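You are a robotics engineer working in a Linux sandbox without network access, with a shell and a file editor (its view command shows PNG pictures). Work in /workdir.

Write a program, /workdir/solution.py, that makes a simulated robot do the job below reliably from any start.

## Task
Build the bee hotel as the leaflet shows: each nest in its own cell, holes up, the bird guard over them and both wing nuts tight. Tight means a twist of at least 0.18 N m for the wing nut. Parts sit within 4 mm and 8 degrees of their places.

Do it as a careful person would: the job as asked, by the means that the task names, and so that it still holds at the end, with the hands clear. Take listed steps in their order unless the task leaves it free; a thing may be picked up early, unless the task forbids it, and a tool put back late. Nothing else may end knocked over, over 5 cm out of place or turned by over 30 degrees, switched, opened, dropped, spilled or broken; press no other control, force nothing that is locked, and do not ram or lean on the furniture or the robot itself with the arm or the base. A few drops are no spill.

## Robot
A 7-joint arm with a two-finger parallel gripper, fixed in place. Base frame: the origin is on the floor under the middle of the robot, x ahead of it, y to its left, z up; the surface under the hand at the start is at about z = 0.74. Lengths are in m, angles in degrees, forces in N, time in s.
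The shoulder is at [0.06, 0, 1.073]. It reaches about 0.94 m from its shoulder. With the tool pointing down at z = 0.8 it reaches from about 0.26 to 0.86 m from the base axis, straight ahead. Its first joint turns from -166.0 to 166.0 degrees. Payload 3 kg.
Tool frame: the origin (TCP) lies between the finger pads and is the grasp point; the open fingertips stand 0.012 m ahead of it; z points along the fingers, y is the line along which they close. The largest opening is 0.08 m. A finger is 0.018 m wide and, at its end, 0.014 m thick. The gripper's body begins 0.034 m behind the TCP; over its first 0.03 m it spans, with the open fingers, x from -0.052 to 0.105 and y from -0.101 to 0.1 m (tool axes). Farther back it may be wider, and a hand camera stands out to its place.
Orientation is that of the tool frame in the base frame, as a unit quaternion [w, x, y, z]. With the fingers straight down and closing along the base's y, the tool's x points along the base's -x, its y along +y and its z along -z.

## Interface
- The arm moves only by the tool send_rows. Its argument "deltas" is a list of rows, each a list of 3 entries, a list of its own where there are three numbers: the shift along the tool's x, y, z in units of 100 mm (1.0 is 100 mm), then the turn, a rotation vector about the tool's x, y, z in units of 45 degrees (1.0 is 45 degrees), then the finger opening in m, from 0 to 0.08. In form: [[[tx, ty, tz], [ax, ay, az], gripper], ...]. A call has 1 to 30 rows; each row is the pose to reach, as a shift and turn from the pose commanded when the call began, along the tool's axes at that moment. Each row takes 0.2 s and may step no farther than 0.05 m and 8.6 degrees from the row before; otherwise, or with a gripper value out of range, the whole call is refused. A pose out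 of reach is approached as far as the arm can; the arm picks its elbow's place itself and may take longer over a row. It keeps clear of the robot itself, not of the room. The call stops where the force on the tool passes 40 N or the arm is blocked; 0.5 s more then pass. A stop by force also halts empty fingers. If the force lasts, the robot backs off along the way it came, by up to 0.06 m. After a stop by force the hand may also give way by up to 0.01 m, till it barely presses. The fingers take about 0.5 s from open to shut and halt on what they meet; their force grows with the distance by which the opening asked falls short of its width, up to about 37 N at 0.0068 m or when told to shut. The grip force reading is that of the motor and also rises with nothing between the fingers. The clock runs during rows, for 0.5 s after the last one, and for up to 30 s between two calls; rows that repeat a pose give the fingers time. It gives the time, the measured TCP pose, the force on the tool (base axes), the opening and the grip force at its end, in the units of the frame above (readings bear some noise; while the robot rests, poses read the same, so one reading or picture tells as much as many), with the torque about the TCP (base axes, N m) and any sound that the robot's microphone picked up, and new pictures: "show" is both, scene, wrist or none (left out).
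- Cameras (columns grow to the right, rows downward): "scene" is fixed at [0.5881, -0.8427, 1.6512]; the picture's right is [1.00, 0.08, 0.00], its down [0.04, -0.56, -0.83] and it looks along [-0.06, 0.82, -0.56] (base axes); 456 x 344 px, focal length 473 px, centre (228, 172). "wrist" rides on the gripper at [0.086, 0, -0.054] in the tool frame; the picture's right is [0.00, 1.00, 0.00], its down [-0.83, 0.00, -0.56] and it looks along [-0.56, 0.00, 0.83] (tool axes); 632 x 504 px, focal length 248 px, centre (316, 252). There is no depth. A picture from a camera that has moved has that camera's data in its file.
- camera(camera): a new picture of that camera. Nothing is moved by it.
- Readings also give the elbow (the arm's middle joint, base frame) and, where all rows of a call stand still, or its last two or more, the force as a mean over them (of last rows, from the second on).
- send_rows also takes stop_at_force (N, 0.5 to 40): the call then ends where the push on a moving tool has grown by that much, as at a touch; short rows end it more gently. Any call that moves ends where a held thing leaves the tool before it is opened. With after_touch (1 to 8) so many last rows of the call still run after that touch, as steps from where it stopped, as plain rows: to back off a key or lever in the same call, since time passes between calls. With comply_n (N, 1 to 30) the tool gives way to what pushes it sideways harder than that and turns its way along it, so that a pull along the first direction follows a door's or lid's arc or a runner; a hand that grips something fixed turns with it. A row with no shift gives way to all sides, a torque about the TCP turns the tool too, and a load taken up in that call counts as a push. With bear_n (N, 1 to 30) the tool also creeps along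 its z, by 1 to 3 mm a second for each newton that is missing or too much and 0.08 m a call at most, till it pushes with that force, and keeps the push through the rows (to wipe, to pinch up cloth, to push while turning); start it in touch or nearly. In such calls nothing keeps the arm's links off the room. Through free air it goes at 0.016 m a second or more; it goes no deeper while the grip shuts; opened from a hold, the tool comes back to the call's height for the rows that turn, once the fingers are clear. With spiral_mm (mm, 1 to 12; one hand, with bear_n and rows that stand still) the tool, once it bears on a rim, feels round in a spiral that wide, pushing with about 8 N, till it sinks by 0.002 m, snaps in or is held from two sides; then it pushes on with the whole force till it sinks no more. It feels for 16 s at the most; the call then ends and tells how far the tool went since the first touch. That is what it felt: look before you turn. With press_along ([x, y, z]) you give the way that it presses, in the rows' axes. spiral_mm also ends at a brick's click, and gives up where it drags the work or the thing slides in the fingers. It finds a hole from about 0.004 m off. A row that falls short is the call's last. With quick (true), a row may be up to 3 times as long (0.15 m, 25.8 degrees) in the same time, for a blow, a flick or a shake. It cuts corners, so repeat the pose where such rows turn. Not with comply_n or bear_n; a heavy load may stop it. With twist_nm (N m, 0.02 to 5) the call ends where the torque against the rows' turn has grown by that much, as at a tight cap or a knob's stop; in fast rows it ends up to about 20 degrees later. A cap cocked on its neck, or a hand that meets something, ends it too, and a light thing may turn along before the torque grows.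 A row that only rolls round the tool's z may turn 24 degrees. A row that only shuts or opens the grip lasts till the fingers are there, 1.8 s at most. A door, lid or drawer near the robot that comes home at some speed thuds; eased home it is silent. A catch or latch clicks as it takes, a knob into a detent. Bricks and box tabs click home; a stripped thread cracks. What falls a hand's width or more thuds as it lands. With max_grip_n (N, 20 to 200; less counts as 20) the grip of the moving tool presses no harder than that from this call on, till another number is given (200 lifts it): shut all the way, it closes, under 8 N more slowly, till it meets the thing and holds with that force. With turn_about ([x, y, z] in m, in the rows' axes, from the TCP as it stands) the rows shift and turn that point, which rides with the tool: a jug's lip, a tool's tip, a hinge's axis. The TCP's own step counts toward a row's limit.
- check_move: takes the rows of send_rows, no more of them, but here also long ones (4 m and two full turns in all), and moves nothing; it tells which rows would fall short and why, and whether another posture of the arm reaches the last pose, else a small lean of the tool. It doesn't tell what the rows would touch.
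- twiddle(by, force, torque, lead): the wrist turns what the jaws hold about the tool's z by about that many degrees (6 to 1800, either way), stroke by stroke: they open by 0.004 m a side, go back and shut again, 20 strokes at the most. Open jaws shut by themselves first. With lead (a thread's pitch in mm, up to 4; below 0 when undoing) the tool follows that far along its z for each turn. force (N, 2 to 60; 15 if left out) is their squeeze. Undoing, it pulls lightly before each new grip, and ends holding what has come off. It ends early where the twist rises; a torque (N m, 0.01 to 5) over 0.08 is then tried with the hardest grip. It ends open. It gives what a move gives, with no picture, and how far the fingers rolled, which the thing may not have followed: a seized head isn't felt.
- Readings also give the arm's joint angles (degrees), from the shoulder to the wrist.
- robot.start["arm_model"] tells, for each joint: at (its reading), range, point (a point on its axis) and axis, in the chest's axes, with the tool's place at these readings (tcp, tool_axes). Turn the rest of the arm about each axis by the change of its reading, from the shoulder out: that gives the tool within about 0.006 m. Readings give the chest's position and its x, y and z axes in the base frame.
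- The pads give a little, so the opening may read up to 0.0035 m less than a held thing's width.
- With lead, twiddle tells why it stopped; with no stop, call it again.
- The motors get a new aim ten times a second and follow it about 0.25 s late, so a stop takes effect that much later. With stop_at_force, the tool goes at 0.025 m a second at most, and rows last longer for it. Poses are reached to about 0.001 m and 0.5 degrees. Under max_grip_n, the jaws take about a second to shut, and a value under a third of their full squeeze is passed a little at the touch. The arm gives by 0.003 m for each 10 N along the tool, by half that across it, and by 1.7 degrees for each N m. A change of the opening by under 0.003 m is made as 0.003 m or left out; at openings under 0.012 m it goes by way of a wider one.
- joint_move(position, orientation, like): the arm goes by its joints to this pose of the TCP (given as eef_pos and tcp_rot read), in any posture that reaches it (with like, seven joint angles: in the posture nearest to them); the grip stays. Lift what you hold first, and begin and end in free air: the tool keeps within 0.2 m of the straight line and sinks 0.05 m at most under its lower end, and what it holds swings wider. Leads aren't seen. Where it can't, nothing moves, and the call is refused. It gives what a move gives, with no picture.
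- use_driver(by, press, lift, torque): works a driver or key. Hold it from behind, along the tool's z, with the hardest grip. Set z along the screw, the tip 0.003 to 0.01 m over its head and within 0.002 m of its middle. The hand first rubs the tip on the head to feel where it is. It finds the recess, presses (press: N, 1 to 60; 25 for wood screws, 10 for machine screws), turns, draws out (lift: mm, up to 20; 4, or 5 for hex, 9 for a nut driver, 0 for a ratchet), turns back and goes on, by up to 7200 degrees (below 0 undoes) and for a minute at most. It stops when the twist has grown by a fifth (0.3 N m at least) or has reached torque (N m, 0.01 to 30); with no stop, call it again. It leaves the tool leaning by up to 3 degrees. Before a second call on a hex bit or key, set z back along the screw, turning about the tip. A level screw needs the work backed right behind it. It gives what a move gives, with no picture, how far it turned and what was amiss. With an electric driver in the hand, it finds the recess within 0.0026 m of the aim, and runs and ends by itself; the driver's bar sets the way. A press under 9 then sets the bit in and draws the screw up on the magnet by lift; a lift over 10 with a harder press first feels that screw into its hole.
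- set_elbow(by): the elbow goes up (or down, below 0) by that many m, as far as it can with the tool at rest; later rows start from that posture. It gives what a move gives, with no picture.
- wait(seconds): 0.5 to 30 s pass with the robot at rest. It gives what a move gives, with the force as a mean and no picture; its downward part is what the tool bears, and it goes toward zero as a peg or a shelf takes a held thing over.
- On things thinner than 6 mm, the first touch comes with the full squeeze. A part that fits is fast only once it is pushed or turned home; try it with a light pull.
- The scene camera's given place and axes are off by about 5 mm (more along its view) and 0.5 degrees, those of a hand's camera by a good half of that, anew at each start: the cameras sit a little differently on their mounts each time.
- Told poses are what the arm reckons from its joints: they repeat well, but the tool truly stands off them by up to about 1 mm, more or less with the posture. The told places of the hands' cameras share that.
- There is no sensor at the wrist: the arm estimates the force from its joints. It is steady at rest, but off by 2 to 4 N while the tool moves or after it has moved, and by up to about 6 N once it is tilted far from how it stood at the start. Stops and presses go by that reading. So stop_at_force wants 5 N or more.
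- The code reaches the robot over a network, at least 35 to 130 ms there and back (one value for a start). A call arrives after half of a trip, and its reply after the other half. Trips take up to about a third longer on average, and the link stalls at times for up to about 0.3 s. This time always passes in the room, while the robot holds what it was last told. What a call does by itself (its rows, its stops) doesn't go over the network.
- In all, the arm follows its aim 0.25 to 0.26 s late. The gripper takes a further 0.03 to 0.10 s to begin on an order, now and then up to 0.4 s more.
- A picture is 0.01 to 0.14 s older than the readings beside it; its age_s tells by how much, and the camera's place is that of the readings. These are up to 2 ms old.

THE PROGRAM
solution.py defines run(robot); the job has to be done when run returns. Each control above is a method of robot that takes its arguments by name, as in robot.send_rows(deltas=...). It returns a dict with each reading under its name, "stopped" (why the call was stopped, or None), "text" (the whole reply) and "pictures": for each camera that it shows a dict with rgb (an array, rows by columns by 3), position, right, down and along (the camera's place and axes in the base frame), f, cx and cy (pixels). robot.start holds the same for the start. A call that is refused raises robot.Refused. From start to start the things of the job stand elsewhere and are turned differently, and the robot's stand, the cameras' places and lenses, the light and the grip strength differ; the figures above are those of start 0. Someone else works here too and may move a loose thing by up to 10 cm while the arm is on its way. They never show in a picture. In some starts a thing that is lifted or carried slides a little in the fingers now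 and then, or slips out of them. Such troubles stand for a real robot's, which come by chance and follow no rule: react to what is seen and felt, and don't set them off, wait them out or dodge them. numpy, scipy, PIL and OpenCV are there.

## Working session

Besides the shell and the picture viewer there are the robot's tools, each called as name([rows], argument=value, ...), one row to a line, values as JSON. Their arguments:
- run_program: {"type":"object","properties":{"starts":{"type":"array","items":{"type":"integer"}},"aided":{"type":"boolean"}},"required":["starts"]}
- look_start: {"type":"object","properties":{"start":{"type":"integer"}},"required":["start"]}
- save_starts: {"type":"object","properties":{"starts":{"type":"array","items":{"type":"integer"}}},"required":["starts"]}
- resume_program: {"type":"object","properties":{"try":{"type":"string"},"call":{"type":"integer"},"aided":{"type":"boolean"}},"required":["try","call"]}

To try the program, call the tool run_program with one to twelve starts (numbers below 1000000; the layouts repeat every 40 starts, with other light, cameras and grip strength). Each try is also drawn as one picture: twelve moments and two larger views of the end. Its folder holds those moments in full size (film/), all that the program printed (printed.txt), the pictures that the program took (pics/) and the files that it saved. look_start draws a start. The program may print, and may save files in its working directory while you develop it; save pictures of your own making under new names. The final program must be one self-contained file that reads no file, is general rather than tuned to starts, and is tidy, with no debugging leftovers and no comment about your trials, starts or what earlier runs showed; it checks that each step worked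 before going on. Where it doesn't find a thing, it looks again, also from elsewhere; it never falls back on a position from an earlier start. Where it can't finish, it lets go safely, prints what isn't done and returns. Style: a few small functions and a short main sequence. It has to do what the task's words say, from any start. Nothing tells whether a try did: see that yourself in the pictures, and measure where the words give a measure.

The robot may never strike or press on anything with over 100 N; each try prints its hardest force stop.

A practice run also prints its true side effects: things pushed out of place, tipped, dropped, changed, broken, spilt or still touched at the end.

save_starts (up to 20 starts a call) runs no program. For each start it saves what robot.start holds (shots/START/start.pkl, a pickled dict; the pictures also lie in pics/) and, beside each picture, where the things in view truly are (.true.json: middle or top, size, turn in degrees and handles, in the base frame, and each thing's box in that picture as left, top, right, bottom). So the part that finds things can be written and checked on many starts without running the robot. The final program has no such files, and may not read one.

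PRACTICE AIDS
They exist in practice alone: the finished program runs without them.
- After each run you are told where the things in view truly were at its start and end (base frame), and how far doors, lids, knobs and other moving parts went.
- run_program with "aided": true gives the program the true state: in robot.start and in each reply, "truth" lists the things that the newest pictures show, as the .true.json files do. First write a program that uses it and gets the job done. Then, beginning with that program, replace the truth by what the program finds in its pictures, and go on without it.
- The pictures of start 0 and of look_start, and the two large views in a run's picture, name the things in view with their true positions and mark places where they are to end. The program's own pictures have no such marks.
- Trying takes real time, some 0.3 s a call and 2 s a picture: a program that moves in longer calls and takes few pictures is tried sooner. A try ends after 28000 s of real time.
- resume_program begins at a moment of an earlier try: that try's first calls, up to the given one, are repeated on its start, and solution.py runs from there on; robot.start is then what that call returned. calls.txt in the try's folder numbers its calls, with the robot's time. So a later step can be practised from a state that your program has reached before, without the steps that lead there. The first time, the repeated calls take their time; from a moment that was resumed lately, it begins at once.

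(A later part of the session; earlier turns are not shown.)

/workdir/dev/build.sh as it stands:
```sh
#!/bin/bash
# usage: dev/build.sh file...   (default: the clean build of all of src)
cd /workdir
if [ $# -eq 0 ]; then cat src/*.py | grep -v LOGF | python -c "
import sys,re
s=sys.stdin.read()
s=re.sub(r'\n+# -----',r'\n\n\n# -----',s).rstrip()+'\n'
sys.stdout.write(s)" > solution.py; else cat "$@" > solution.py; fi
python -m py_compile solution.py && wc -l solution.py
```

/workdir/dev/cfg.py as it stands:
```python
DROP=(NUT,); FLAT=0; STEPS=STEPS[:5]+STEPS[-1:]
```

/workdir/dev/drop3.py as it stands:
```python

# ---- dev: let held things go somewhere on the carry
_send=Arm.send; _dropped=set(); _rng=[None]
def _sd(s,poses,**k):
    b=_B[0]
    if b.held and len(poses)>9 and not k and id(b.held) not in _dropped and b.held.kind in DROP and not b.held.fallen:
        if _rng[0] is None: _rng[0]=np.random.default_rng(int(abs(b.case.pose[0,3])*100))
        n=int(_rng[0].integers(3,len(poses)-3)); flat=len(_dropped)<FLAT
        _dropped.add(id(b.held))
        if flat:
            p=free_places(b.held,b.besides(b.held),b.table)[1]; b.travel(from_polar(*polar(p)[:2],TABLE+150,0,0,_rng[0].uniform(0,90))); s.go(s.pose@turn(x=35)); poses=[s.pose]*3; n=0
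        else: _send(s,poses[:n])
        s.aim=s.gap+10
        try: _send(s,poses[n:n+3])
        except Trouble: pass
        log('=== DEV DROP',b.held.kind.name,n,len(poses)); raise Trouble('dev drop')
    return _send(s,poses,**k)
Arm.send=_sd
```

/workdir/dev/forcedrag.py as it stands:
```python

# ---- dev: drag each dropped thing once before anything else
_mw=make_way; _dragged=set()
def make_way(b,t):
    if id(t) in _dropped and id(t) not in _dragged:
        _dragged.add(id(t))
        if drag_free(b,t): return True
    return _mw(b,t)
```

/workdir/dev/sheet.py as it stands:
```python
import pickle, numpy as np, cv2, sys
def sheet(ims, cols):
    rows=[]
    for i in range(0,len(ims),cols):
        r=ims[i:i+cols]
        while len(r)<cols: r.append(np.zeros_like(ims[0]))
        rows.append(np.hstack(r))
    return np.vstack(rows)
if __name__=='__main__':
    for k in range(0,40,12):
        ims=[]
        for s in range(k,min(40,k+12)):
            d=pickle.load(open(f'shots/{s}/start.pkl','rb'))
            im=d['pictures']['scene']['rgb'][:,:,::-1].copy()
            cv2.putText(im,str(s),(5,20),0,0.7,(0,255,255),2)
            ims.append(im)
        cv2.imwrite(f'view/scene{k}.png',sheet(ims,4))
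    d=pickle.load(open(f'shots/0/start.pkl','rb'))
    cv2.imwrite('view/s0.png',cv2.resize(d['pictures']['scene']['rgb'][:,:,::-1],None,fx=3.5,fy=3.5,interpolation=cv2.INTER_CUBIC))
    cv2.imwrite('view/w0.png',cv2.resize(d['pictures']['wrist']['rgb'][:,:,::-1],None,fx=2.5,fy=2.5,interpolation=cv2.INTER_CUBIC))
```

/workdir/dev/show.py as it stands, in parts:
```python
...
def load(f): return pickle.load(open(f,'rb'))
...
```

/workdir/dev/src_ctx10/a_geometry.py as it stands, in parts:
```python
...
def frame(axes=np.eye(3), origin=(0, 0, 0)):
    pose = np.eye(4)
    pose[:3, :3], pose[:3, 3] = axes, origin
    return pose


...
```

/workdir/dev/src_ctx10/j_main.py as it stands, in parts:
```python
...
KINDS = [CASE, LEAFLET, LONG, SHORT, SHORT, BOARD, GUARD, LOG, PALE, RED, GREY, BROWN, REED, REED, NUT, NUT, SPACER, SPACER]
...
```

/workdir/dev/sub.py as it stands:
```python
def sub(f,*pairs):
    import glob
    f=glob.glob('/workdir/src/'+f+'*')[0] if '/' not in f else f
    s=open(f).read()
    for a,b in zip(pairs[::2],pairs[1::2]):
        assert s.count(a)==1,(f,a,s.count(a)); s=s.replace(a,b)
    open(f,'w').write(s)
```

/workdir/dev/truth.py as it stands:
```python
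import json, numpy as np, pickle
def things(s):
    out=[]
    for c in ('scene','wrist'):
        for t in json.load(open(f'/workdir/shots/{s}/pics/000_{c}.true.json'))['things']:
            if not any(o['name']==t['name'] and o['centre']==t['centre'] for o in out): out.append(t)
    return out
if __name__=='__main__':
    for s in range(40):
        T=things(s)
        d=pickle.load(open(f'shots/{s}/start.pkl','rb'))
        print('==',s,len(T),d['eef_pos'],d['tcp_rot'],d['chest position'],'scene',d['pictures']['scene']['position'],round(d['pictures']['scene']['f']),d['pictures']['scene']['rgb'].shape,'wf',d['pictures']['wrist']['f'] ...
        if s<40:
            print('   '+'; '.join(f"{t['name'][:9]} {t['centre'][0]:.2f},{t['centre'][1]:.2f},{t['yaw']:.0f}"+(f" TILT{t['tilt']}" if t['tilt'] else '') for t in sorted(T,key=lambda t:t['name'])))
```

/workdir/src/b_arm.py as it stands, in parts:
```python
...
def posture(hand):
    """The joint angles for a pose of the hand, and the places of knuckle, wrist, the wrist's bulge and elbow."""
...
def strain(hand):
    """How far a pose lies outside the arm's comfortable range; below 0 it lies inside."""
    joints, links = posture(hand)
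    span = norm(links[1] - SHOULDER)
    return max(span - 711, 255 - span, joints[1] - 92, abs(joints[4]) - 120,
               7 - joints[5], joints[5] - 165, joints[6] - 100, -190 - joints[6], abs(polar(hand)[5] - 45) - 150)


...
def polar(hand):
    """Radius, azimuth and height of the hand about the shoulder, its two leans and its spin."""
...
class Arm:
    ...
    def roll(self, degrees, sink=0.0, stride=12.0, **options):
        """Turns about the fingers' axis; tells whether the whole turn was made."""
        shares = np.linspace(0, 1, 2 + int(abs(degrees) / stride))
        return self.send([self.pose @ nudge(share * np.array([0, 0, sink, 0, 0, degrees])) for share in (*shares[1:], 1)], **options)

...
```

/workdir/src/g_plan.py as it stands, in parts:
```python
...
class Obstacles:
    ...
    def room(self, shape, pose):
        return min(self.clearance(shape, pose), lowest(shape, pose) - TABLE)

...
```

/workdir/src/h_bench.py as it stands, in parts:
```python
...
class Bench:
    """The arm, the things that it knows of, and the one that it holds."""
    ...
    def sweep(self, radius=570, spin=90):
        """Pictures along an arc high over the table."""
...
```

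View /workdir/runs/052_start93/film.png

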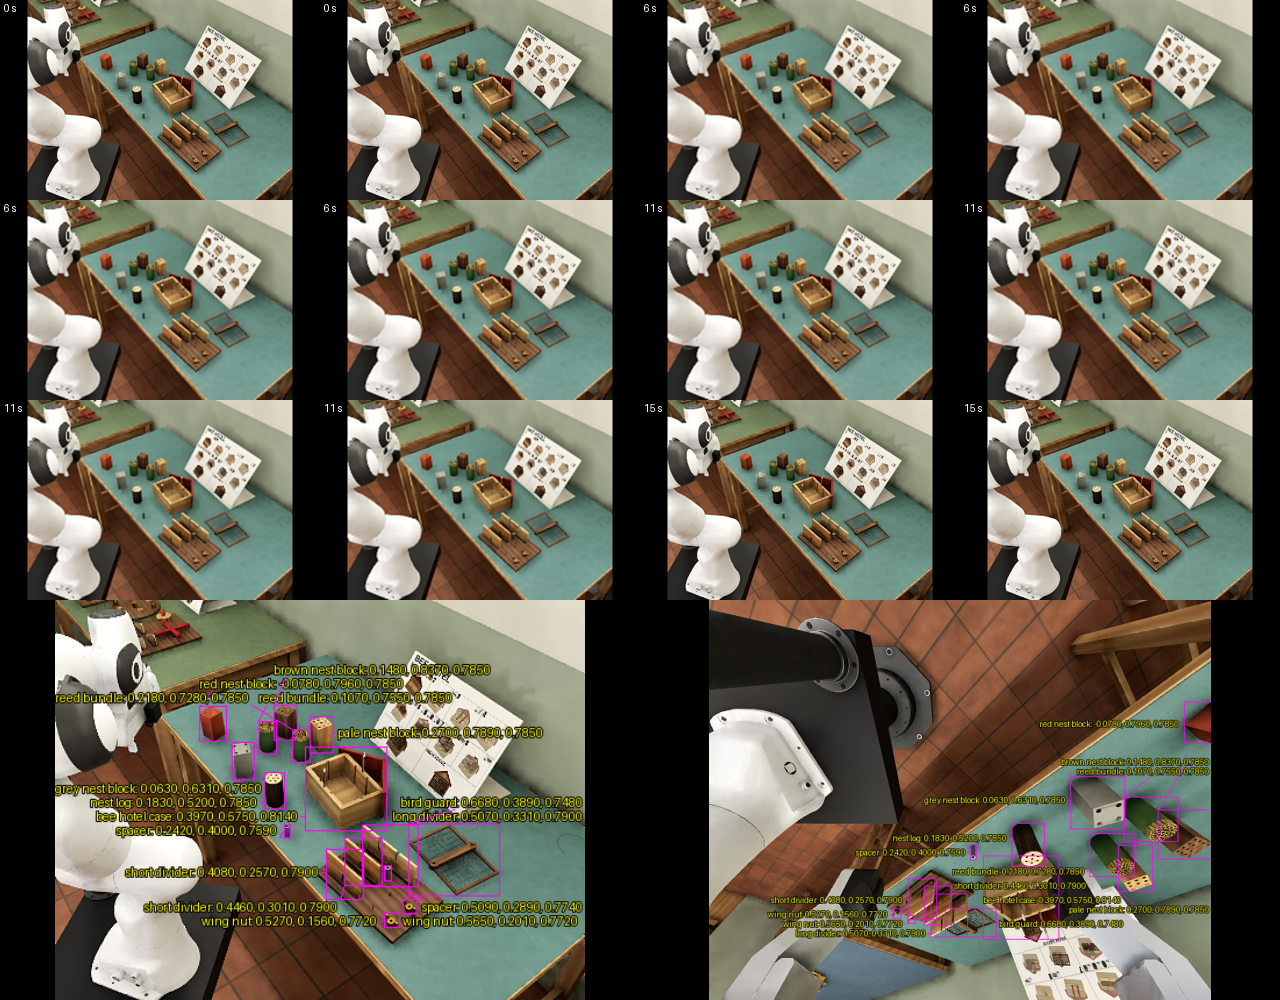

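save_starts(starts=[93])

```text
shots/93: start.pkl, pics/000_scene.true.json, pics/000_wrist.true.json
```

```bash
cd /workdir && cat runs/052_start93/pics/000_wrist.json; cat dev/off.py | head -40; ls shots | wc -l
```

```text
{"position": [-0.157, 0.3688, 1.1132], "right": [-0.0007, 1.0, -0.002], "down": [0.826, 0.0017, 0.5636], "along": [0.5636, -0.0013, -0.826], "f": 247.7, "cx": 316.0, "cy": 252.0, "age_s": 0.047}"""Offline helpers: load run pictures as Views."""
import sys,glob,json,os,pickle,time,re
sys.path.insert(0,'/workdir/dev')
for f in sorted(glob.glob('/workdir/src/*.py')): exec(compile(open(f).read(),f,'exec'))
from sheet import sheet
import truth as _t
class FakeArm:
    def __init__(s): s.mount=CAMERA; s.gap=80; s.bias=np.eye(4)
def picture(f):
    p=json.load(open(f[:-4]+'.json')); p['rgb']=cv2.imread(f)[...,::-1].copy(); return p
def mkview(p,arm,gap=80):
    arm.pose=arm.bias@camera_pose(p)@inverse(CAMERA); arm.gap=gap; v=View(p,arm); v.rgb=p['rgb']; return v
def run_dir(r): return glob.glob(f'/workdir/runs/{r}*')[0] if not os.path.isdir(r) else r
def run_views(r,which=slice(1,9),arm=None):
    arm=arm or FakeArm(); fs=sorted(glob.glob(run_dir(r)+'/pics/*_wrist.png'))[which]
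    return arm,[mkview(picture(f),arm) for f in fs]
KEY={'bee hotel case':'case','long divider':'long','short divider':'short','spacer':'spacer','pale nest block':'pale','reed bundle':'reed','red nest block':'red','grey nest block':'grey','brown nest block':'brown','nest log':'log','bird guard':'guard','wing nut':'nut'}
def true_pose(t):
    c=1000*np.array(t['centre']); n=KEY.get(t['name']); P=standing(*c,t['yaw'])
    if n=='case': return P@shift(0,-35.4,-74.5)
    if n=='spacer' and t['tilt']>45: return P@turn(x=90)@shift(z=-19)
    return P@shift(z=-{'long':35,'short':35,'spacer':19,'guard':8,'nut':11}.get(n,45))
def truths(start): return [(KEY[t['name']],true_pose(t)) for t in _t.things(start%40) if t['name'] in KEY]
def overlay(v,items,fx=2,box=None,others=()):
    pts=[v.trace(s,p,p,others)[0] for s,p in items]; allp=np.vstack(pts+[np.zeros((0,2))])
    if box is None: x0,y0,x1,y1=0,0,632,470
    elif len(box)==2:
        c=(allp.max(0)+allp.min(0))/2 if len(allp) else np.array([316,252]); x0,y0=np.clip(c-np.array(box)/2,0,np.array([632,504])-box).astype(int); x1,y1=x0+box[0],y0+box[1]
    else: x0,y0,x1,y1=box
    im=cv2.resize(v.rgb[y0:y1,x0:x1,::-1],None,fx=fx,fy=fx,interpolation=cv2.INTER_CUBIC)
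    for p in (allp+0.5-[x0,y0])*fx-0.5: cv2.circle(im,(int(round(p[0])),int(round(p[1]))),1 if fx>1.5 else 0,(255,0,255),-1)
    return im
np.set_printoptions(precision=2,suppress=True,linewidth=160)
K=dict(case=CASE,long=LONG,short=SHORT,spacer=SPACER,pale=PALE,red=RED,grey=GREY,brown=BROWN,log=LOG,reed=REED,guard=GUARD,nut=NUT,board=BOARD,leaflet=LEAFLET)
def kind_named(n): return next(v for v in globals().values() if isinstance(v,Kind) and v.name==n)
class Replay:
    def __init__(s,r):
        s.d=run_dir(r); s.F=pickle.load(open(s.d+'/fits.pkl','rb')); s.files=sorted(glob.glob(s.d+'/pics/*_wrist.png'),key=lambda f:int(os.path.basename(f).split('_')[0])); s.arm=FakeArm()
        s.cams=[int(l.split()[0]) for l in open(s.d+'/calls.txt') if l.split()[-1]=='camera']
        s.files=[f for f in s.files if not f.endswith('/000_wrist.png')]
41
```

```bash
cd /workdir && cat > /tmp/a.py <<'E'
exec(open('/workdir/dev/off.py').read())
for d in sorted(glob.glob('/workdir/shots/*/start.pkl'),key=lambda f:int(f.split('/')[-2])):
    s=pickle.load(open(d,'rb'))
    P=frame(Rotation.from_quat(np.roll(s['tcp_rot'],-1)).as_matrix(),1000*np.array(s['eef_pos']))
    k=[k for k in s if 'joint' in k][0]
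    print(d.split('/')[-2],polar(P).round(0),'strain %.0f'%strain(P),posture(P)[0].round(0),np.round(s[k]))
E
python /tmp/a.py
```

```text
0 [ 462.   72. 1065.    0.   -0.  -72.] strain -28 [ 72. -14.   0. 135.   0.  59.  72.] [ 69. -14.   4. 135.   1.  59.  72.]
1 [ 513.   98. 1015.    0.   -0.  -98.] strain -2 [ 98.  -2.   0. 130.  -0.  52.  98.] [ 81.  -2.  17. 130.   1.  52.  97.]
2 [ 360.   21. 1086.    0.   -0.  -21.] strain -58 [ 21. -34.   0. 149.   0.  65.  21.] [ 20. -34.   1. 149.   1.  65.  20.]
3 [ 426.   11. 1066.    0.   -0.  -11.] strain -52 [ 11. -21.   0. 141.   0.  59.  11.] [ 10. -21.   1. 141.   0.  59.  11.]
4 [ 524.   56. 1053.    0.   -0.  -56.] strain -44 [ 56.  -3.   0. 125.  -0.  58.  56.] [ 56.  -3.   0. 125.   0.  58.  56.]
5 [ 510.   47. 1053.    0.   -0.  -47.] strain -51 [ 47.  -5.   0. 127.  -0.  58.  47.] [ 47.  -5.   0. 127.   0.  58.  47.]
6 [ 457.   78. 1051.   -0.    0.  -78.] strain -22 [ 78. -14.   0. 137.  -0.  57.  78.] [ 78. -14.   0. 137.   0.  57.  78.]
7 [ 356.   71. 1017.    0.   -0.  -71.] strain -29 [ 71. -30.   0. 157.   0.  53.  71.] [ 66. -31.   5. 157.   3.  53.  68.]
8 [ 517.   69. 1053.    0.   -0.  -69.] strain -31 [ 69.  -4.   0. 126.  -0.  58.  69.] [ 69.  -4.   0. 126.   0.  58.  69.]
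9 [ 478.   99. 1018.    0.   -0.  -99.] strain -1 [ 99.  -8.   0. 136.   0.  52.  99.] [ 43. -14.  56. 136.  15.  53.  88.]
10 [ 450.   56. 1115.    0.   -0.  -56.] strain -44 [ 56. -19.   0. 132.   0.  67.  56.] [ 61. -19.  -4. 132.  -2.  67.  58.]
11 [ 361.   24. 1095.    0.   -0.  -24.] strain -59 [ 24. -35.   0. 148.   0.  66.  24.] [ 22. -35.   2. 148.   1.  66.  23.]
12 [ 417.   40. 1105.    0.   -0.  -40.] strain -59 [ 40. -24.   0. 138.  -0.  66.  40.] [ 39. -24.   1. 138.   0.  66.  40.]
13 [ 437.   86. 1063.    0.   -0.  -86.] strain -14 [ 86. -18.   0. 140.   0.  59.  86.] [ 73. -19.  12. 140.   5.  59.  82.]
14 [ 445.   51. 1108.    0.    0.  -51.] strain -49 [ 51. -19.   0. 134.   0.  66.  51.] [ 50. -19.   0. 134.   0.  66.  51.]
15 [ 439.   38. 1102.   -0.   -0.  -38.] strain -58 [ 38. -20.   0. 135.  -0.  65.  38.] [ 37. -20.   1. 136.   0.  65.  38.]
16 [ 419.    6. 1042.    0.   -0.   -6.] strain -49 [  6. -20.   0. 145.   0.  56.   6.] [  6. -20.   0. 145.   0.  56.   6.]
17 [ 379.   -2. 1027.    0.   -0.    2.] strain -47 [ -2. -27.   0. 153.   0.  54.  -2.] [ -1. -27.  -1. 153.  -0.  54.  -1.]
18 [ 521.   65. 1091.    0.   -0.  -65.] strain -35 [ 65.  -5.   0. 122.   0.  64.  65.] [ 63.  -5.   2. 122.   0.  64.  64.]
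19 [ 345.   25. 1086.   -0.   -0.  -25.] strain -59 [ 25. -38.   0. 152.  -0.  66.  25.] [ 24. -38.   1. 152.   0.  66.  25.]
20 [ 428.   33. 1094.    0.   -0.  -33.] strain -57 [ 33. -22.   0. 138.   0.  64.  33.] [ 33. -22.   1. 138.   0.  64.  33.]
21 [ 321.  -16. 1089.    0.   -0.   16.] strain -61 [-16. -43.   0. 155.   0.  68. -16.] [ -4. -44. -10. 154.  -7.  69.  -9.]
22 [ 381.   10. 1024.    0.   -0.  -10.] strain -46 [ 10. -26.   0. 153.   0.  53.  10.] [  9. -26.   0. 153.   0.  54.   9.]
23 [ 526.   86. 1071.    0.   -0.  -86.] strain -14 [ 86.  -3.   0. 123.   0.  61.  86.] [ 78.  -4.   8. 123.   1.  61.  85.]
24 [ 385.   -1. 1012.    0.   -0.    1.] strain -44 [ -1. -24.   0. 153.   0.  51.  -1.] [  0. -24.  -2. 153.  -1.  51.  -1.]
25 [ 470.  100. 1045.    0.    0.  -99.] strain -1 [ 99. -11.   0. 136.   0.  56.  99.] [ 44. -20.  53. 135.  18.  58.  85.]
26 [ 468.   29. 1052.   -0.    0.  -29.] strain -50 [ 29. -12.   0. 135.  -0.  57.  30.] [ 29. -12.   0. 135.   0.  57.  29.]
27 [ 411.   28. 1091.    0.   -0.  -28.] strain -57 [ 28. -25.   0. 141.   0.  64.  28.] [ 27. -25.   1. 141.   1.  64.  28.]
28 [ 478.   26. 1009.    0.   -0.  -26.] strain -44 [ 26.  -7.   0. 137.   0.  51.  26.] [ 26.  -7.   0. 137.   0.  50.  26.]
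29 [ 353.   16. 1101.    0.   -0.  -16.] strain -61 [ 16. -37.   0. 149.  -0.  68.  16.] [ 15. -37.   1. 149.   1.  68.  16.]
30 [ 458.   32. 1065.    0.   -0.  -32.] strain -52 [ 32. -15.   0. 136.   0.  59.  32.] [ 31. -15.   1. 136.   0.  59.  32.]
31 [ 363.   13. 1056.    0.   -0.  -13.] strain -53 [ 13. -32.   0. 152.   0.  60.  13.] [ 13. -32.   0. 152.   0.  60.  13.]
32 [ 522.   67. 1006.    0.   -0.  -67.] strain -33 [ 67.   0.   0. 129.   0.  51.  67.] [ 66.   0.   0. 129.   0.  51.  67.]
33 [ 447.   91. 1089.    0.    0.  -91.] strain -9 [ 91. -18.   0. 135.   0.  63.  91.] [ 64. -20.  25. 135.   9.  64.  83.]
34 [ 448.   55. 1108.    0.   -0.  -55.] strain -45 [ 55. -19.   0. 133.  -0.  66.  55.] [ 55. -19.  -0. 133.  -0.  66.  55.]
35 [ 502.   96. 1064.    0.   -0.  -96.] strain -5 [ 95.  -7.   0. 128.   0.  59.  95.] [ 55. -10.  39. 128.   7.  60.  90.]
36 [ 495.  104. 1076.    0.    0. -104.] strain 3 [104.  -9.   0. 128.   0.  61. 103.] [ 45. -16.  55. 128.  15.  63.  92.]
37 [ 397.   91. 1033.    0.   -0.  -91.] strain -9 [ 91. -24.   0. 149.   0.  55.  91.] [ 70. -25.  20. 149.  10.  55.  83.]
38 [ 488.   92. 1011.    0.   -0.  -92.] strain -8 [ 92.  -6.   0. 135.  -0.  51.  92.] [ 66.  -6.  25. 135.   4.  51.  89.]
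39 [ 483.   27. 1065.    0.   -0.  -27.] strain -52 [ 27. -11.   0. 131.   0.  59.  27.] [ 25. -10.   2. 131.   0.  59.  27.]
93 [ 392.  110. 1060.    0.    0. -109.] strain 9 [109. -27.   0. 147.   0.  59. 109.] [ 93. -28.  15. 147.   8.  60. 103.]
```

```bash
cd /workdir && python - <<'E'
import sys
sys.path.insert(0,'dev')
from sub import sub
sub('h_', '''        needed = min(12, 0.7 * min(room(arm.pose), room(over)) - 1.5)
''','''        needed, leeway = min(12, 0.7 * min(room(arm.pose), room(over)) - 1.5), max(6, strain(arm.pose) + 3)
''', 'all(strain(pose) < 6 and', 'all(strain(pose) < leeway and')
E
cat > /tmp/a.py <<'E'
exec(open('/workdir/dev/off.py').read())
import copy
class Stop(Exception): pass
bad=0;n=0
rng=np.random.default_rng(0)
for d in sorted(glob.glob('/workdir/shots/*/start.pkl'),key=lambda f:int(f.split('/')[-2])):
    s=pickle.load(open(d,'rb'))
    class R: start=s
    for k in range(6):
        b=Bench(R,KINDS)
        P=b.arm.pose.copy(); P[:3,3]+=rng.uniform(-1,1,3)*[170,170,50]*(k>0)
        if polar(P)[0]<300: continue
        b.arm.pose=P
        def go(*c): b.arm.pose=c[-1]
        b.arm.go=go; b.look=lambda: None; b.arm.feel=lambda g:True
        n+=1
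        try: b.sweep()
        except Trouble as t: bad+=1; print(d.split('/')[-2],polar(P).round(0),strain(P),t)
print(bad,n)
E
python /tmp/a.py; cat src/e_parts.py
```

```text
0 227
# ---------------------------------------------------------------- the parts

@dataclass
class Rest:
    """A way to lie: the pose on a support, the height and tints of the face seen from above, the turn
    after which that face looks the same, the heights of likely supports, turns that the face can't tell,
    and how much its brightness varies."""
    attitude: np.ndarray
    face: float
    tint: tuple
    period: float
    levels: tuple = (0,)
    unseen_turns: tuple = (0,)
    shading: float = 0.28


@dataclass(eq=False)
class Kind:
    """A sort of thing."""
    name: str
    shape: Shape
    rests: list
    grasps: tuple = ()                  # poses of the hand on it, each with its width between the fingers
    twins: tuple = ()                   # its poses that count as one
    slack: tuple = (6, 6, 0, 0, 0, 4)   # how far it may be off an upright sighting
    upsets: tuple = ()                  # the same after a fall
    perches: tuple = ()                 # attitudes that it passes through to be stood up
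    slants: tuple = ()                  # attitudes from which it settles upright
    spare_grasps: tuple = ()            # for want of better ones
    drop: int = 33                      # how far above its place it may be let go
    least_share: float = 0.42           # of its edges that has to show where it is expected
    most_tilt: int = 180                # in which it is sought after a fall
    most_slope: float = 0.3             # of the line along which the fingers close on it


@dataclass(eq=False)
class Thing:
    """A thing that was seen, its pose in the case once it is built in, and the hand's poses in tries to pick it."""
    kind: Kind
    pose: np.ndarray
    seat: np.ndarray = None
    lost: bool = False
    tries: tuple = ()

    @property
    def shape(self):
        return self.kind.shape

    @property
    def skin(self):
        return apply(self.pose, self.shape.skin)

    @property
    def middle(self):
        return apply(self.pose, self.shape.middle)

    @property
    def fallen(self):
        return bool(self.pose[2, 2] < 0.97)


def upright(*details, **more):
    return Rest(np.eye(4), *details, **more)


def lying(radius, face, tint, *details, **more):
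    return Rest(shift(z=radius) @ turn(x=90), face, tint, 180, *details, **more)


def flipped(height):
    return shift(z=height) @ turn(x=180)


def spins(step):
    return [turn(z=yaw) for yaw in range(0, 360, step)]


def grasps(width, places, pitches=(0,), yaw=0):
    return [(shift(*place) @ pointing(yaw, pitch), width) for place, pitch in product(places, pitches)]


def nest(name, shape, rests, step):
    by_top = grasps(50, [(0, 0, 85)], (0, -15, 15, -30, 30, -38, 38, -45, 45))
    by_side = grasps(50, [(0, 0, z) for z in (45, 20, 70)], (90, 75, 105))
    ways = [(end @ grasp, width) for end in (np.eye(4), flipped(90)) for grasp, width in by_top + by_side]
    return Kind(name, shape, rests, ways, spins(step))


def block(name, rows, pitch, radius, tint):
    side = np.add(tint, (-0.15, 0.05, -0.05))
    kind = nest(name, block_shape(rows, pitch, radius), [upright(90, tint, 90), lying(25, 50, side, (0,), (0, 180))], 90)
    kind.spare_grasps = grasps(50, [(22, 0, z) for z in (45, 20, 70)], (90, 70, 110))
    for s in (-1, 1):
        kind.spare_grasps += grasps(50, [(s * 17, 0, 83)], (s * 38, s * 45)) + grasps(70, [(s * 3, s * 3, 83)], (s * 38, s * 45), 45)
    return kind


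def divider(name, shape, tint, offset):
    end = shape.skin[:, 0].max()
    rests = [upright(70, tint, 180, (0, 15)), lying(3, 6, tint, (0, 20), (0, 180))]
    by_top = grasps(6, [(-offset, 0, 63), (offset, 0, 63)], (0, -15, 15))
    by_corner = grasps(6, [(end - 10, 0, 60)], (37, 45, 53)) + grasps(6, [(10 - end, 0, 60)], (-37, -45, -53))
    by_edges = [(shift(x, 8, 35) @ turn(x=-90) @ pointing(yaw, pitch), 70)
                for x, yaw, pitch in product(np.linspace(12 - end, end - 12, 4), (0, 180), (0, 37, 45, 52))]
    return Kind(name, shape, rests, by_top + by_corner + by_edges, spins(180),
                upsets=[(16, 6, 3, 12, 3, 4)], perches=[shift(z=end) @ turn(y=90)], drop=7)


STEEL = (0.43, 0.29, 0.02)
BRASS = ((0.02, 0.43, -0.66), (0.33, 0.3, -0.38), (0.46, 0.25, -0.08))
CASE = Kind("case", case_shape(), [upright(94, (-0.23, 0.97, -0.17), 360)], slack=(8, 8, 6, 0, 0, 4))
LEAFLET = Kind("leaflet", leaflet_shape(), [upright(10, (0.5, 0.3, 0.0), 180, (0,), (0, 180))], slack=(25, 25, 0, 0, 0, 4))
BOARD = Kind("divider board", board_shape(), [upright(15, (-0.5, 0.58, -0.25), 180, (0,), (0, 180))])
LONG = divider("long divider", divider_shape(176, (-29, 29), 35, 70), (0.46, 0.34, -0.16), 43)
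SHORT = divider("short divider", divider_shape(118.5, (0,), 0, 35), (0.38, 0.43, -0.27), 16)
SPACER = Kind("spacer", spacer_shape(), [upright(38, STEEL, 1, (0, 4, 15)), lying(6.5, 8, STEEL, (0, 4, 15))],
              grasps(13, [(0, 0, 34)], (0, -15, 15, -30, 30)) + grasps(13, [(0, 0, 29)], (-90, -75, -60, -45, 45, 60, 75, 90))
              + [(shift(z=19) @ turn(x=90) @ pointing(0), 38)],
              spins(15) + [flipped(38) @ spin for spin in spins(15)], (6, 6, 2, 0, 0, 4), least_share=0.28)
SPACER.spare_grasps = grasps(13, [(4, 0, 33)], (30, 45)) + [(shift(x, 0, 19) @ turn(x=90) @ pointing(0), 38) for x in (-5, 5)]
GREY = block("grey nest block", 2, 32, 3.8, (0.29, 0.31, -0.03))
PALE = block("pale nest block", 3, 16.5, 3.5, (0.34, 0.44, -0.29))
BROWN = block("brown nest block", 4, 12, 2.3, (-0.13, 0.56, -0.27))
RED = block("red nest block", 5, 9, 2.3, (-0.14, 0.94, -0.31))
LOG = nest("nest log", log_shape(), [upright(90, (0.46, 0.36, -0.16), 60), lying(25, 32, (-0.88, 0.55, -0.23), (0,), (0, 180), 0.4)], 15)
LOG.grasps += grasps(50, [(0, 0, 95)], (0, -15, 15))
REED = nest("reed bundle", round_shape(25, 75, [(0, 25), (75, 25), (85, 24.2)]).rod(0, 0, 24.2, 75, 85).prism(circle(0, 0, 14), 85, 90),
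            [upright(86, (-0.05, 0.44, -0.42), 1, shading=0.7), lying(25, 32, (-0.18, 0.0, -0.55), (0,), (0, 180))], 15)
NESTS = (GREY, PALE, BROWN, RED, LOG, REED)
GUARD = Kind("bird guard", guard_shape(), [upright(5.7, (-0.19, 0.59, -0.27), 180, levels) for levels in ((0,), (10, 25, 60, 95, 125))],
             grasps(18, [(0, y, 18) for y in (0, -25, 25)], (0, -15, 15, -30, 30), 90), spins(180), most_tilt=55, most_slope=0.75)
NUT = Kind("wing nut", nut_shape(), [upright(12.3, BRASS, 1, (0, 15, 21), range(0, 180, 30)), lying(8.5, 10, BRASS, (0, 4, 15), (0, 180)),
                                     Rest(shift(z=13.8) @ turn(x=123), 9, BRASS, 180, (0, 4, 15), (0, 180))],
           grasps(17, [(0, 0, 15.5)]), spins(180), (6, 6, 0, 0, 0, 15),
           slants=[shift(z=4.3) @ turn(x=x) for x in (-30, 30)], drop=9, least_share=0.55, most_slope=0.15)
NUT.spare_grasps = grasps(17, [(0, 0, 15.5)], (-15, 15, -30, 30, -45, 45))
NUT.spare_grasps += grasps(39, [(0, 0, 15)], (*range(-165, 61, 15), 135, 150, 165), 90)
NUT.grasps += grasps(39, [(0, 0, 15)], (75, 90, 105, 120), 90)
NUT.grasps += [(shift(z=7.5) @ turn(x=90) @ pointing(yaw, pitch), 17) for yaw, pitch in product((0, 180), (-18, 0, 18))]
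```

```bash
cd /workdir && echo 'DROP=(NUT,SPACER); FLAT=0; STEPS=STEPS[:5]+STEPS[-1:]; STUDS=STUDS[:1]' > dev/cfg.py; dev/build.sh src/*.py dev/instr.py dev/drop3.py dev/forcedrag.py dev/cfg.py; cat dev/instr.py; cat dev/tr.sh
```

```text
1766 solution.py


# ---- development instrumentation
import pickle as _pk, traceback as _tb, time as _time
np.set_printoptions(precision=2,suppress=True,linewidth=200)
_TRUTH={}; _L=open('log.txt','w'); _N=[0]; _B=[None]; _FITS=[]; _J=[]
def log(*a): print(f'[{_N[0]}]',*a,file=_L,flush=True)
class _Robot:
    def __init__(s,r): s.r=r; s.start=r.start; s.Refused=r.Refused
    def __getattr__(s,n):
        def f(**k):
            o=getattr(s.r,n)(**k); _N[0]+=1
            if 'joint angles' in o: _J.append((_N[0],n,o['joint angles'],o['eef_pos'],o['elbow']))
            if n=='camera': s.last=o
            elif o.get('stopped') or 'out of reach' in o['text'] or 'sound' in o['text'] or 'heard' in o['text']:
                log('  CALL',n,{a:b for a,b in k.items() if a!='deltas'},'|',' ; '.join(l for l in o['text'].split('\n') if not l.startswith(('chest','elbow','tcp_rot','joints allow','time_s','truth','wrist_t','grasp_f'))).replace('the commanded pose','').replace('joint angles','j')[:330])
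            return o
        return f
_KEYS={'stopped','text','time_s','eef_pos','tcp_rot','ft_force','wrist_torque','opening','grasp_force','joint angles','elbow','chest position','chest axes','pictures','mean force',"joints allow a turn about the tool's z of",'truth'}
_fit=fit; _infind=[0]
def _name(shape): return next((v.name for v in globals().values() if isinstance(v,Kind) and v.shape is shape),'?')
def fit(shape,pose,views,slack,others=(),pivot=None):
    q,sh=_fit(shape,pose,views,slack,others,pivot)
    if not _infind[0]:
        pv=standing(*apply(pose,shape.middle),bearing(pose[:3,0])) if pivot is None else pivot
        log('   fit',_name(shape),'hand' if pivot is not None else '',f'{sh:.2f}',six_of(inverse(pv)@q@inverse(pose)@pv),[v.n for v in views])
        _FITS.append(dict(name=_name(shape),before=pose,after=q,share=sh,slack=slack,pivot=pivot,views=[(v.n,v.hand,v.gap) for v in views],mount=_B[0].arm.mount,others=[(t.kind.name,t.pose) for t in others]))
    return q,sh
_find=find
def find(kind,*a):
    _infind[0]=1; LOGF.clear(); t=_find(kind,*a); _infind[0]=0
    rows=sorted([(round(c*s*s,2),round(c,2),round(float(s),2)) for _,_,_,c,s,o in LOGF if not o])[::-1][:3]
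    log('  find',kind.name,t and (t.middle.round(0),round(t.pose[2,2],1)),[tuple(map(float,r)) for r in rows]); return t
_look=Arm.look
def _lk(s):
    was=s.pose; v=_look(s); v.n=_N[0]; v.gap=s.gap; e=six_of(inverse(was)@s.pose)
    if abs(e).max()>0.7: log('   pose off',e)
    b=_B[0]; tr=s.robot.last.get('truth')
    if b and tr:
        _TRUTH[_N[0]]=tr
        for t in b.things:
            c=[x for x in tr if x['name'].endswith(t.kind.name)]
            if not c or t.kind in (CASE,LEAFLET,BOARD) or (t.lost and _N[0]<30): continue
            m=apply(s.pose@inverse(b.grasp),t.shape.middle) if t is b.held else t.middle
            x=min(c,key=lambda x:norm(1000*np.array(x['centre'])-m)); e=1000*np.array(x['centre'])-m
            if t is b.held: log('   TRUE held',t.kind.name,'err(tool)',e@s.pose[:3,:3],'tilt',x['tilt'],'believed',round(np.degrees(np.arccos(min(1,abs((s.pose@inverse(b.grasp))[2,2])))),1))
            elif norm(e)>6 and (len(c)>1 or sum(o.kind is t.kind for o in b.things)==1): log('   TRUE off',t.kind.name,e,'at',x['centre'],'tilt',x['tilt'])
    return v
Arm.look=_lk
def _wrap(owner,name,show):
    f=getattr(owner,name) if owner else globals()[name]
    def g(*a,**k):
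        t=_time.process_time()
        try: r=f(*a,**k)
        except Trouble as e: log(' TROUBLE in',name,':',e); raise
        s=show(r,*a,**k)
        if s is not None: log(s,f'({_time.process_time()-t:.1f}s)' if _time.process_time()-t>2 else '')
        return r
    setattr(owner,name,g) if owner else globals().__setitem__(name,g)
_wrap(Arm,'feel',lambda r,s,goal,*a,**k:f'  feel {r} left {spot(s.pose)-spot(goal)}')
_wrap(Arm,'grip',lambda r,s,o:f'  grip {o} gap {s.gap:.1f} f {s.reply["grasp_force"]}')
_wrap(None,'plan',lambda r,t,*a,**k:None if t not in _B[0].things else f' plan {t.kind.name} '+(f'{polar(t.pose@r[0][0])} g {spot(r[0][1])} w {r[0][2]} goal {polar(r[1])[:3]} up {r[1][2,2]:.1f}' if r else 'NONE'))
_wrap(None,'line_up',lambda r,b,*a,**k:f'  lined up rise {r[1]} {polar(b.arm.pose)} in case {six_of(inverse(b.case.pose)@r[0])}')
_wrap(None,'build_in',lambda r,b,k,*a:f'=== build_in {k.name} {bool(r)} t={b.arm.reply["time_s"]}')
_wrap(None,'tighten',lambda r,b,*a:f'=== tighten {r} z={b.arm.pose[2,3]-75-15.5-TABLE:.1f} t={b.arm.reply["time_s"]}')
_wrap(Arm,'twist_at_rest',lambda r,s:f'  twist reading {r} gap {s.gap:.1f} z {s.pose[2,3]-15.5-TABLE:.1f}')
_wrap(Bench,'review',lambda r,s,p:f'  reviewed {p} lost {[t.kind.name for t in s.things if t.lost]}')
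_wrap(None,'mottle',lambda r,v,p,o:f'  mottle {r:.3f}')
_wrap(None,'set_aside',lambda r,b,t:f'=== set_aside {t.kind.name} {r} fallen {t.fallen}')
_wrap(Arm,'unwind',lambda r,s,g:f'  unwound {s.reply["joint angles"]}')
_search=Bench.search; _miss=[0]
def _srch(s,t):
    try: _search(s,t)
    except Trouble:
        _miss[0]+=1
        if _miss[0]>1: raise RuntimeError('dev: gave up on '+t.kind.name)
        raise
Bench.search=_srch
_wrap(None,'put_down',lambda r,b:'  put down')
_init=Bench.__init__
Bench.__init__=lambda s,*a:(_init(s,*a),_B.__setitem__(0,s))[0]
_wrap(None,'recover',lambda r,b:f'=== recovered')
_wrap(None,'survey',lambda r,b,*a:f'=== surveyed, mount {six_of(inverse(CAMERA)@b.arm.mount)} bias {spot(b.arm.bias)}')
_run=run
def run(robot):
    try: _run(_Robot(robot))
    except Exception: s=_tb.format_exc(); log(s); print(s.strip().split('\n')[-1][:200])
    b=_B[0]; _pk.dump(dict(things=[(t.kind.name,t.pose,t.seat,t.lost) for t in b.things],mount=b.arm.mount,bias=b.arm.bias,table=b.table,middle=b.middle,call=_N[0]),open('state.pkl','wb'))
    _pk.dump(_J,open('joints.pkl','wb')); _pk.dump(_FITS,open('fits.pkl','wb')); _pk.dump(_TRUTH,open('truth.pkl','wb'))
_wrap(None,'plan_drag',lambda r,t,*a:f' plan_drag {t.kind.name} at {t.middle} up {t.pose[2,2]:.2f} '+(f'{polar(r[0])} pull {r[1]}' if r else 'NONE'))
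_wrap(None,'drag_free',lambda r,b,t:f'=== dragged {t.kind.name} {r} to {t.middle}')
_wrap(Arm,'raise_elbow',lambda r,s:f'  elbow {s.reply["elbow"]} model {posture(s.pose)[1][-1].round(0)} j3 {s.reply["joint angles"][2]} {"SET" if "set_elbow"==_J[-1][1] else ""}')
#!/bin/bash
# usage: dev/tr.sh RUNPREFIX  -- troubles of all starts of a run
for d in /workdir/runs/$1*; do echo "## $(basename $d) $(tail -1 $d/printed.txt | cut -c1-100)"; grep 'TROUBLE in \(build_in\|survey\|tighten\|recover\|inspect\)\|heard\|feel False\|=== tighten\|=== set_aside\|DEV DROP\|reviewed.*\[.[a-z]\|put down\|unwound\|passed its limit\|Error' $d/log.txt | grep -v 'dev drop' | sed 's/  */ /g; s/TROUBLE in //; s/CALL.*heard/heard/; s/=== //; s/reviewed.*lost/lost/; s/ nest block//; s/set_aside/aside/; s/build_in ://' | cut -c1-${2:-90} | head -${3:-40} | tr '\n' '|'; echo; done
```

run_program(starts=[93,13,25,7], aided=true)

```text
start 93: the program ran to its end; ended at 40 s after 44 calls; force stops 0; side effects: none; picture: runs/054_start93/film.png
truly, at the start (base frame, m): bee hotel case middle [0.397, 0.575, 0.814], turned -51.0 degrees; long divider middle [0.507, 0.331, 0.79], turned -40.0 degrees; short divider middle [0.446, 0.301, 0.79], turned -40.0 degrees; spacer middle [0.509, 0.289, 0.774], turned -51.0 degrees; short divider middle [0.408, 0.257, 0.79], turned -40.0 degrees; spacer middle [0.242, 0.4, 0.759], turned 88.0 degrees; pale nest block middle [0.27, 0.789, 0.785], turned -139.0 degrees; reed bundle middle [0.107, 0.755, 0.785], turned 81.0 degrees; red nest block middle [-0.078, 0.796, 0.785], turned -30.0 degrees; grey nest block middle [0.063, 0.631, 0.785], turned 24.0 degrees; brown nest block middle [0.148, 0.837, 0.785], turned -112.0 degrees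; reed bundle middle [0.218, 0.728, 0.785], turned 60.0 degrees; nest log middle [0.183, 0.52, 0.785], turned 127.0 degrees; bird guard middle [0.668, 0.389, 0.748], turned -52.0 degrees; wing nut middle [0.565, 0.201, 0.772], turned -40.0 degrees; wing nut middle [0.527, 0.156, 0.772], turned -40.0 degrees
truly, at the end (base frame, m): bee hotel case middle [0.397, 0.575, 0.814], turned -51.0 degrees; long divider middle [0.507, 0.331, 0.79], turned -40.0 degrees; short divider middle [0.446, 0.301, 0.79], turned -40.0 degrees; spacer middle [0.509, 0.289, 0.774], turned -51.0 degrees; short divider middle [0.408, 0.257, 0.79], turned -40.0 degrees; spacer middle [0.242, 0.4, 0.759], turned 88.0 degrees; pale nest block middle [0.27, 0.789, 0.785], turned -139.0 degrees; reed bundle middle [0.107, 0.755, 0.785], turned 81.0 degrees; red nest block middle [-0.078, 0.796, 0.785], turned -30.0 degrees; grey nest block middle [0.063, 0.631, 0.785], turned 24.0 degrees; brown nest block middle [0.148, 0.837, 0.785], turned -112.0 degrees; reed bundle middle [0.218, 0.728, 0.785], turned 60.0 degrees; nest log middle [0.183, 0.52, 0.785], turned 127.0 degrees; bird guard middle [0.668, 0.389, 0.748], turned -52.0 degrees; wing nut middle [0.565, 0.201, 0.772], turned -40.0 degrees; wing nut middle [0.527, 0.156, 0.772], turned -40.0 degrees
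Not finished: the arm did not arrive (out of reach). Not built in: long divider, short divider, short divider, bird guard, nest log, pale nest block, red nest block, grey nest block, brown nest block, reed bundle, reed bundle, wing nut, wing nut, spacer, spacer.

start 13: the program ran to its end; ended at 678 s after 308 calls; force stops 0; side effects: none; picture: runs/054_start13/film.png
truly, at the start (base frame, m): bee hotel case middle [0.397, 0.575, 0.814], turned -51.0 degrees; long divider middle [0.507, 0.331, 0.79], turned -40.0 degrees; short divider middle [0.446, 0.301, 0.79], turned -40.0 degrees; spacer middle [0.509, 0.289, 0.774], turned -51.0 degrees; short divider middle [0.408, 0.257, 0.79], turned -40.0 degrees; spacer middle [0.242, 0.4, 0.759], turned 88.0 degrees; pale nest block middle [0.27, 0.789, 0.785], turned -139.0 degrees; reed bundle middle [0.107, 0.755, 0.785], turned 81.0 degrees; red nest block middle [-0.078, 0.796, 0.785], turned -30.0 degrees; grey nest block middle [0.063, 0.631, 0.785], turned 24.0 degrees; brown nest block middle [0.148, 0.837, 0.785], turned -112.0 degrees; reed bundle middle [0.218, 0.728, 0.785], turned 60.0 degrees; nest log middle [0.183, 0.52, 0.785], turned 127.0 degrees; bird guard middle [0.668, 0.389, 0.748], turned -52.0 degrees; wing nut middle [0.565, 0.201, 0.772], turned -40.0 degrees; wing nut middle [0.527, 0.156, 0.772], turned -40.0 degrees
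truly, at the end (base frame, m): bee hotel case middle [0.397, 0.575, 0.814], turned -51.0 degrees; long divider middle [0.37, 0.553, 0.788], turned -51.0 degrees; short divider middle [0.352, 0.576, 0.788], turned -141.0 degrees; spacer middle [0.469, 0.492, 0.759], turned -34.0 degrees; short divider middle [0.387, 0.53, 0.788], turned -141.0 degrees; grey nest block middle [0.063, 0.631, 0.785], turned 24.0 degrees; brown nest block middle [0.148, 0.837, 0.785], turned -112.0 degrees; nest log middle [0.183, 0.52, 0.785], turned 127.0 degrees; bird guard middle [0.668, 0.389, 0.748], turned -52.0 degrees; wing nut middle [0.565, 0.201, 0.772], turned -40.0 degrees; wing nut middle [0.527, 0.156, 0.772], turned -40.0 degrees; divider board middle [0.49, 0.264, 0.754], turned -40.0 degrees
Not finished: the hand can't get at the spacer. Not built in: bird guard, nest log, pale nest block, red nest block, grey nest block, brown nest block, reed bundle, reed bundle, wing nut, wing nut, spacer.

start 25: the program ran to its end; ended at 687 s after 360 calls; force stops 0; side effects: none; picture: runs/054_start25/film.png
truly, at the start (base frame, m): bee hotel case middle [0.457, 0.487, 0.814], turned 47.0 degrees; long divider middle [0.604, 0.181, 0.79], turned -45.0 degrees; short divider middle [0.54, 0.156, 0.79], turned -45.0 degrees; spacer middle [0.389, 0.233, 0.759], turned 83.0 degrees; short divider middle [0.5, 0.115, 0.79], turned -45.0 degrees; spacer middle [0.762, 0.248, 0.762], turned -140.0 degrees; pale nest block middle [0.107, 0.8, 0.785], turned 46.0 degrees; reed bundle middle [0.212, 0.511, 0.785], turned 115.0 degrees; red nest block middle [0.37, 0.643, 0.785], turned 88.0 degrees; grey nest block middle [0.277, 0.401, 0.785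], turned -84.0 degrees; brown nest block middle [0.264, 0.752, 0.785], turned 158.0 degrees; reed bundle middle [0.153, 0.654, 0.785], turned -133.0 degrees; nest log middle [0.088, 0.56, 0.785], turned 13.0 degrees; bird guard middle [0.719, 0.29, 0.748], turned -34.0 degrees; wing nut middle [0.652, 0.047, 0.772], turned -45.0 degrees; wing nut middle [0.611, 0.006, 0.772], turned -45.0 degrees
truly, at the end (base frame, m): bee hotel case middle [0.458, 0.487, 0.814], turned 47.0 degrees; long divider middle [0.483, 0.463, 0.788], turned -133.0 degrees; short divider middle [0.503, 0.484, 0.788], turned -43.0 degrees; spacer middle [0.529, 0.421, 0.842], turned 160.0 degrees; short divider middle [0.464, 0.441, 0.788], turned -43.0 degrees; spacer middle [0.675, 0.325, 0.75], turned -124.0 degrees; pale nest block middle [0.107, 0.8, 0.785], turned 46.0 degrees; red nest block middle [0.37, 0.643, 0.785], turned 88.0 degrees; grey nest block middle [0.277, 0.401, 0.785], turned -84.0 degrees; nest log middle [0.088, 0.56, 0.785], turned 13.0 degrees; bird guard middle [0.719, 0.29, 0.748], turned -34.0 degrees; wing nut middle [0.651, 0.047, 0.772], turned -45.0 degrees; wing nut middle [0.611, 0.006, 0.772], turned -45.0 degrees; divider board middle [0.582, 0.116, 0.754], turned -45.0 degrees; leaflet middle [0.617, 0.681, 0.873], turned -39.0 degrees
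Not finished: the fingers missed the spacer. Not built in: bird guard, nest log, pale nest block, red nest block, grey nest block, brown nest block, reed bundle, reed bundle, wing nut, wing nut, spacer.

start 7: the program ran to its end; ended at 756 s after 424 calls; force stops 0; side effects: none; picture: runs/054_start7/film.png
truly, at the start (base frame, m): bee hotel case middle [0.443, 0.408, 0.814], turned -50.0 degrees; long divider middle [0.571, 0.203, 0.79], turned -45.0 degrees; short divider middle [0.507, 0.179, 0.79], turned -45.0 degrees; spacer middle [0.754, 0.287, 0.762], turned -17.0 degrees; short divider middle [0.466, 0.138, 0.79], turned -45.0 degrees; spacer middle [0.713, 0.115, 0.759], turned -59.0 degrees; pale nest block middle [0.109, 0.665, 0.785], turned 117.0 degrees; reed bundle middle [-0.056, 0.644, 0.785], turned 179.0 degrees; red nest block middle [0.238, 0.537, 0.785], turned 47.0 degrees; grey nest block middle [0.401, 0.611, 0.785], turned 83.0 degrees; brown nest block middle [0.164, 0.421, 0.785], turned 104.0 degrees; reed bundle middle [0.347, 0.55, 0.785], turned 134.0 degrees; nest log middle [0.242, 0.763, 0.785], turned 124.0 degrees; bird guard middle [0.705, 0.306, 0.748], turned -33.0 degrees; wing nut middle [0.617, 0.069, 0.772], turned -45.0 degrees; wing nut middle [0.576, 0.028, 0.772], turned -45.0 degrees
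truly, at the end (base frame, m): bee hotel case middle [0.449, 0.399, 0.814], turned -57.0 degrees; long divider middle [0.419, 0.38, 0.788], turned -57.0 degrees; short divider middle [0.404, 0.404, 0.788], turned -147.0 degrees; spacer middle [0.368, 0.347, 0.842], turned 26.0 degrees; short divider middle [0.435, 0.356, 0.788], turned -147.0 degrees; spacer middle [0.47, 0.413, 0.842], turned 41.0 degrees; pale nest block middle [0.109, 0.665, 0.785], turned 117.0 degrees; reed bundle middle [-0.056, 0.644, 0.785], turned 179.0 degrees; red nest block middle [0.238, 0.537, 0.785], turned 47.0 degrees; grey nest block middle [0.401, 0.611, 0.785], turned 83.0 degrees; brown nest block middle [0.164, 0.421, 0.785], turned 104.0 degrees; reed bundle middle [0.347, 0.55, 0.785], turned 134.0 degrees; nest log middle [0.242, 0.763, 0.785], turned 124.0 degrees; bird guard middle [0.419, 0.38, 0.869], turned -57.0 degrees; wing nut middle [0.546, 0.199, 0.766], turned -47.0 degrees; wing nut middle [0.368, 0.347, 0.888], turned -94.0 degrees
The bee hotel is built and both wing nuts are tight.
```

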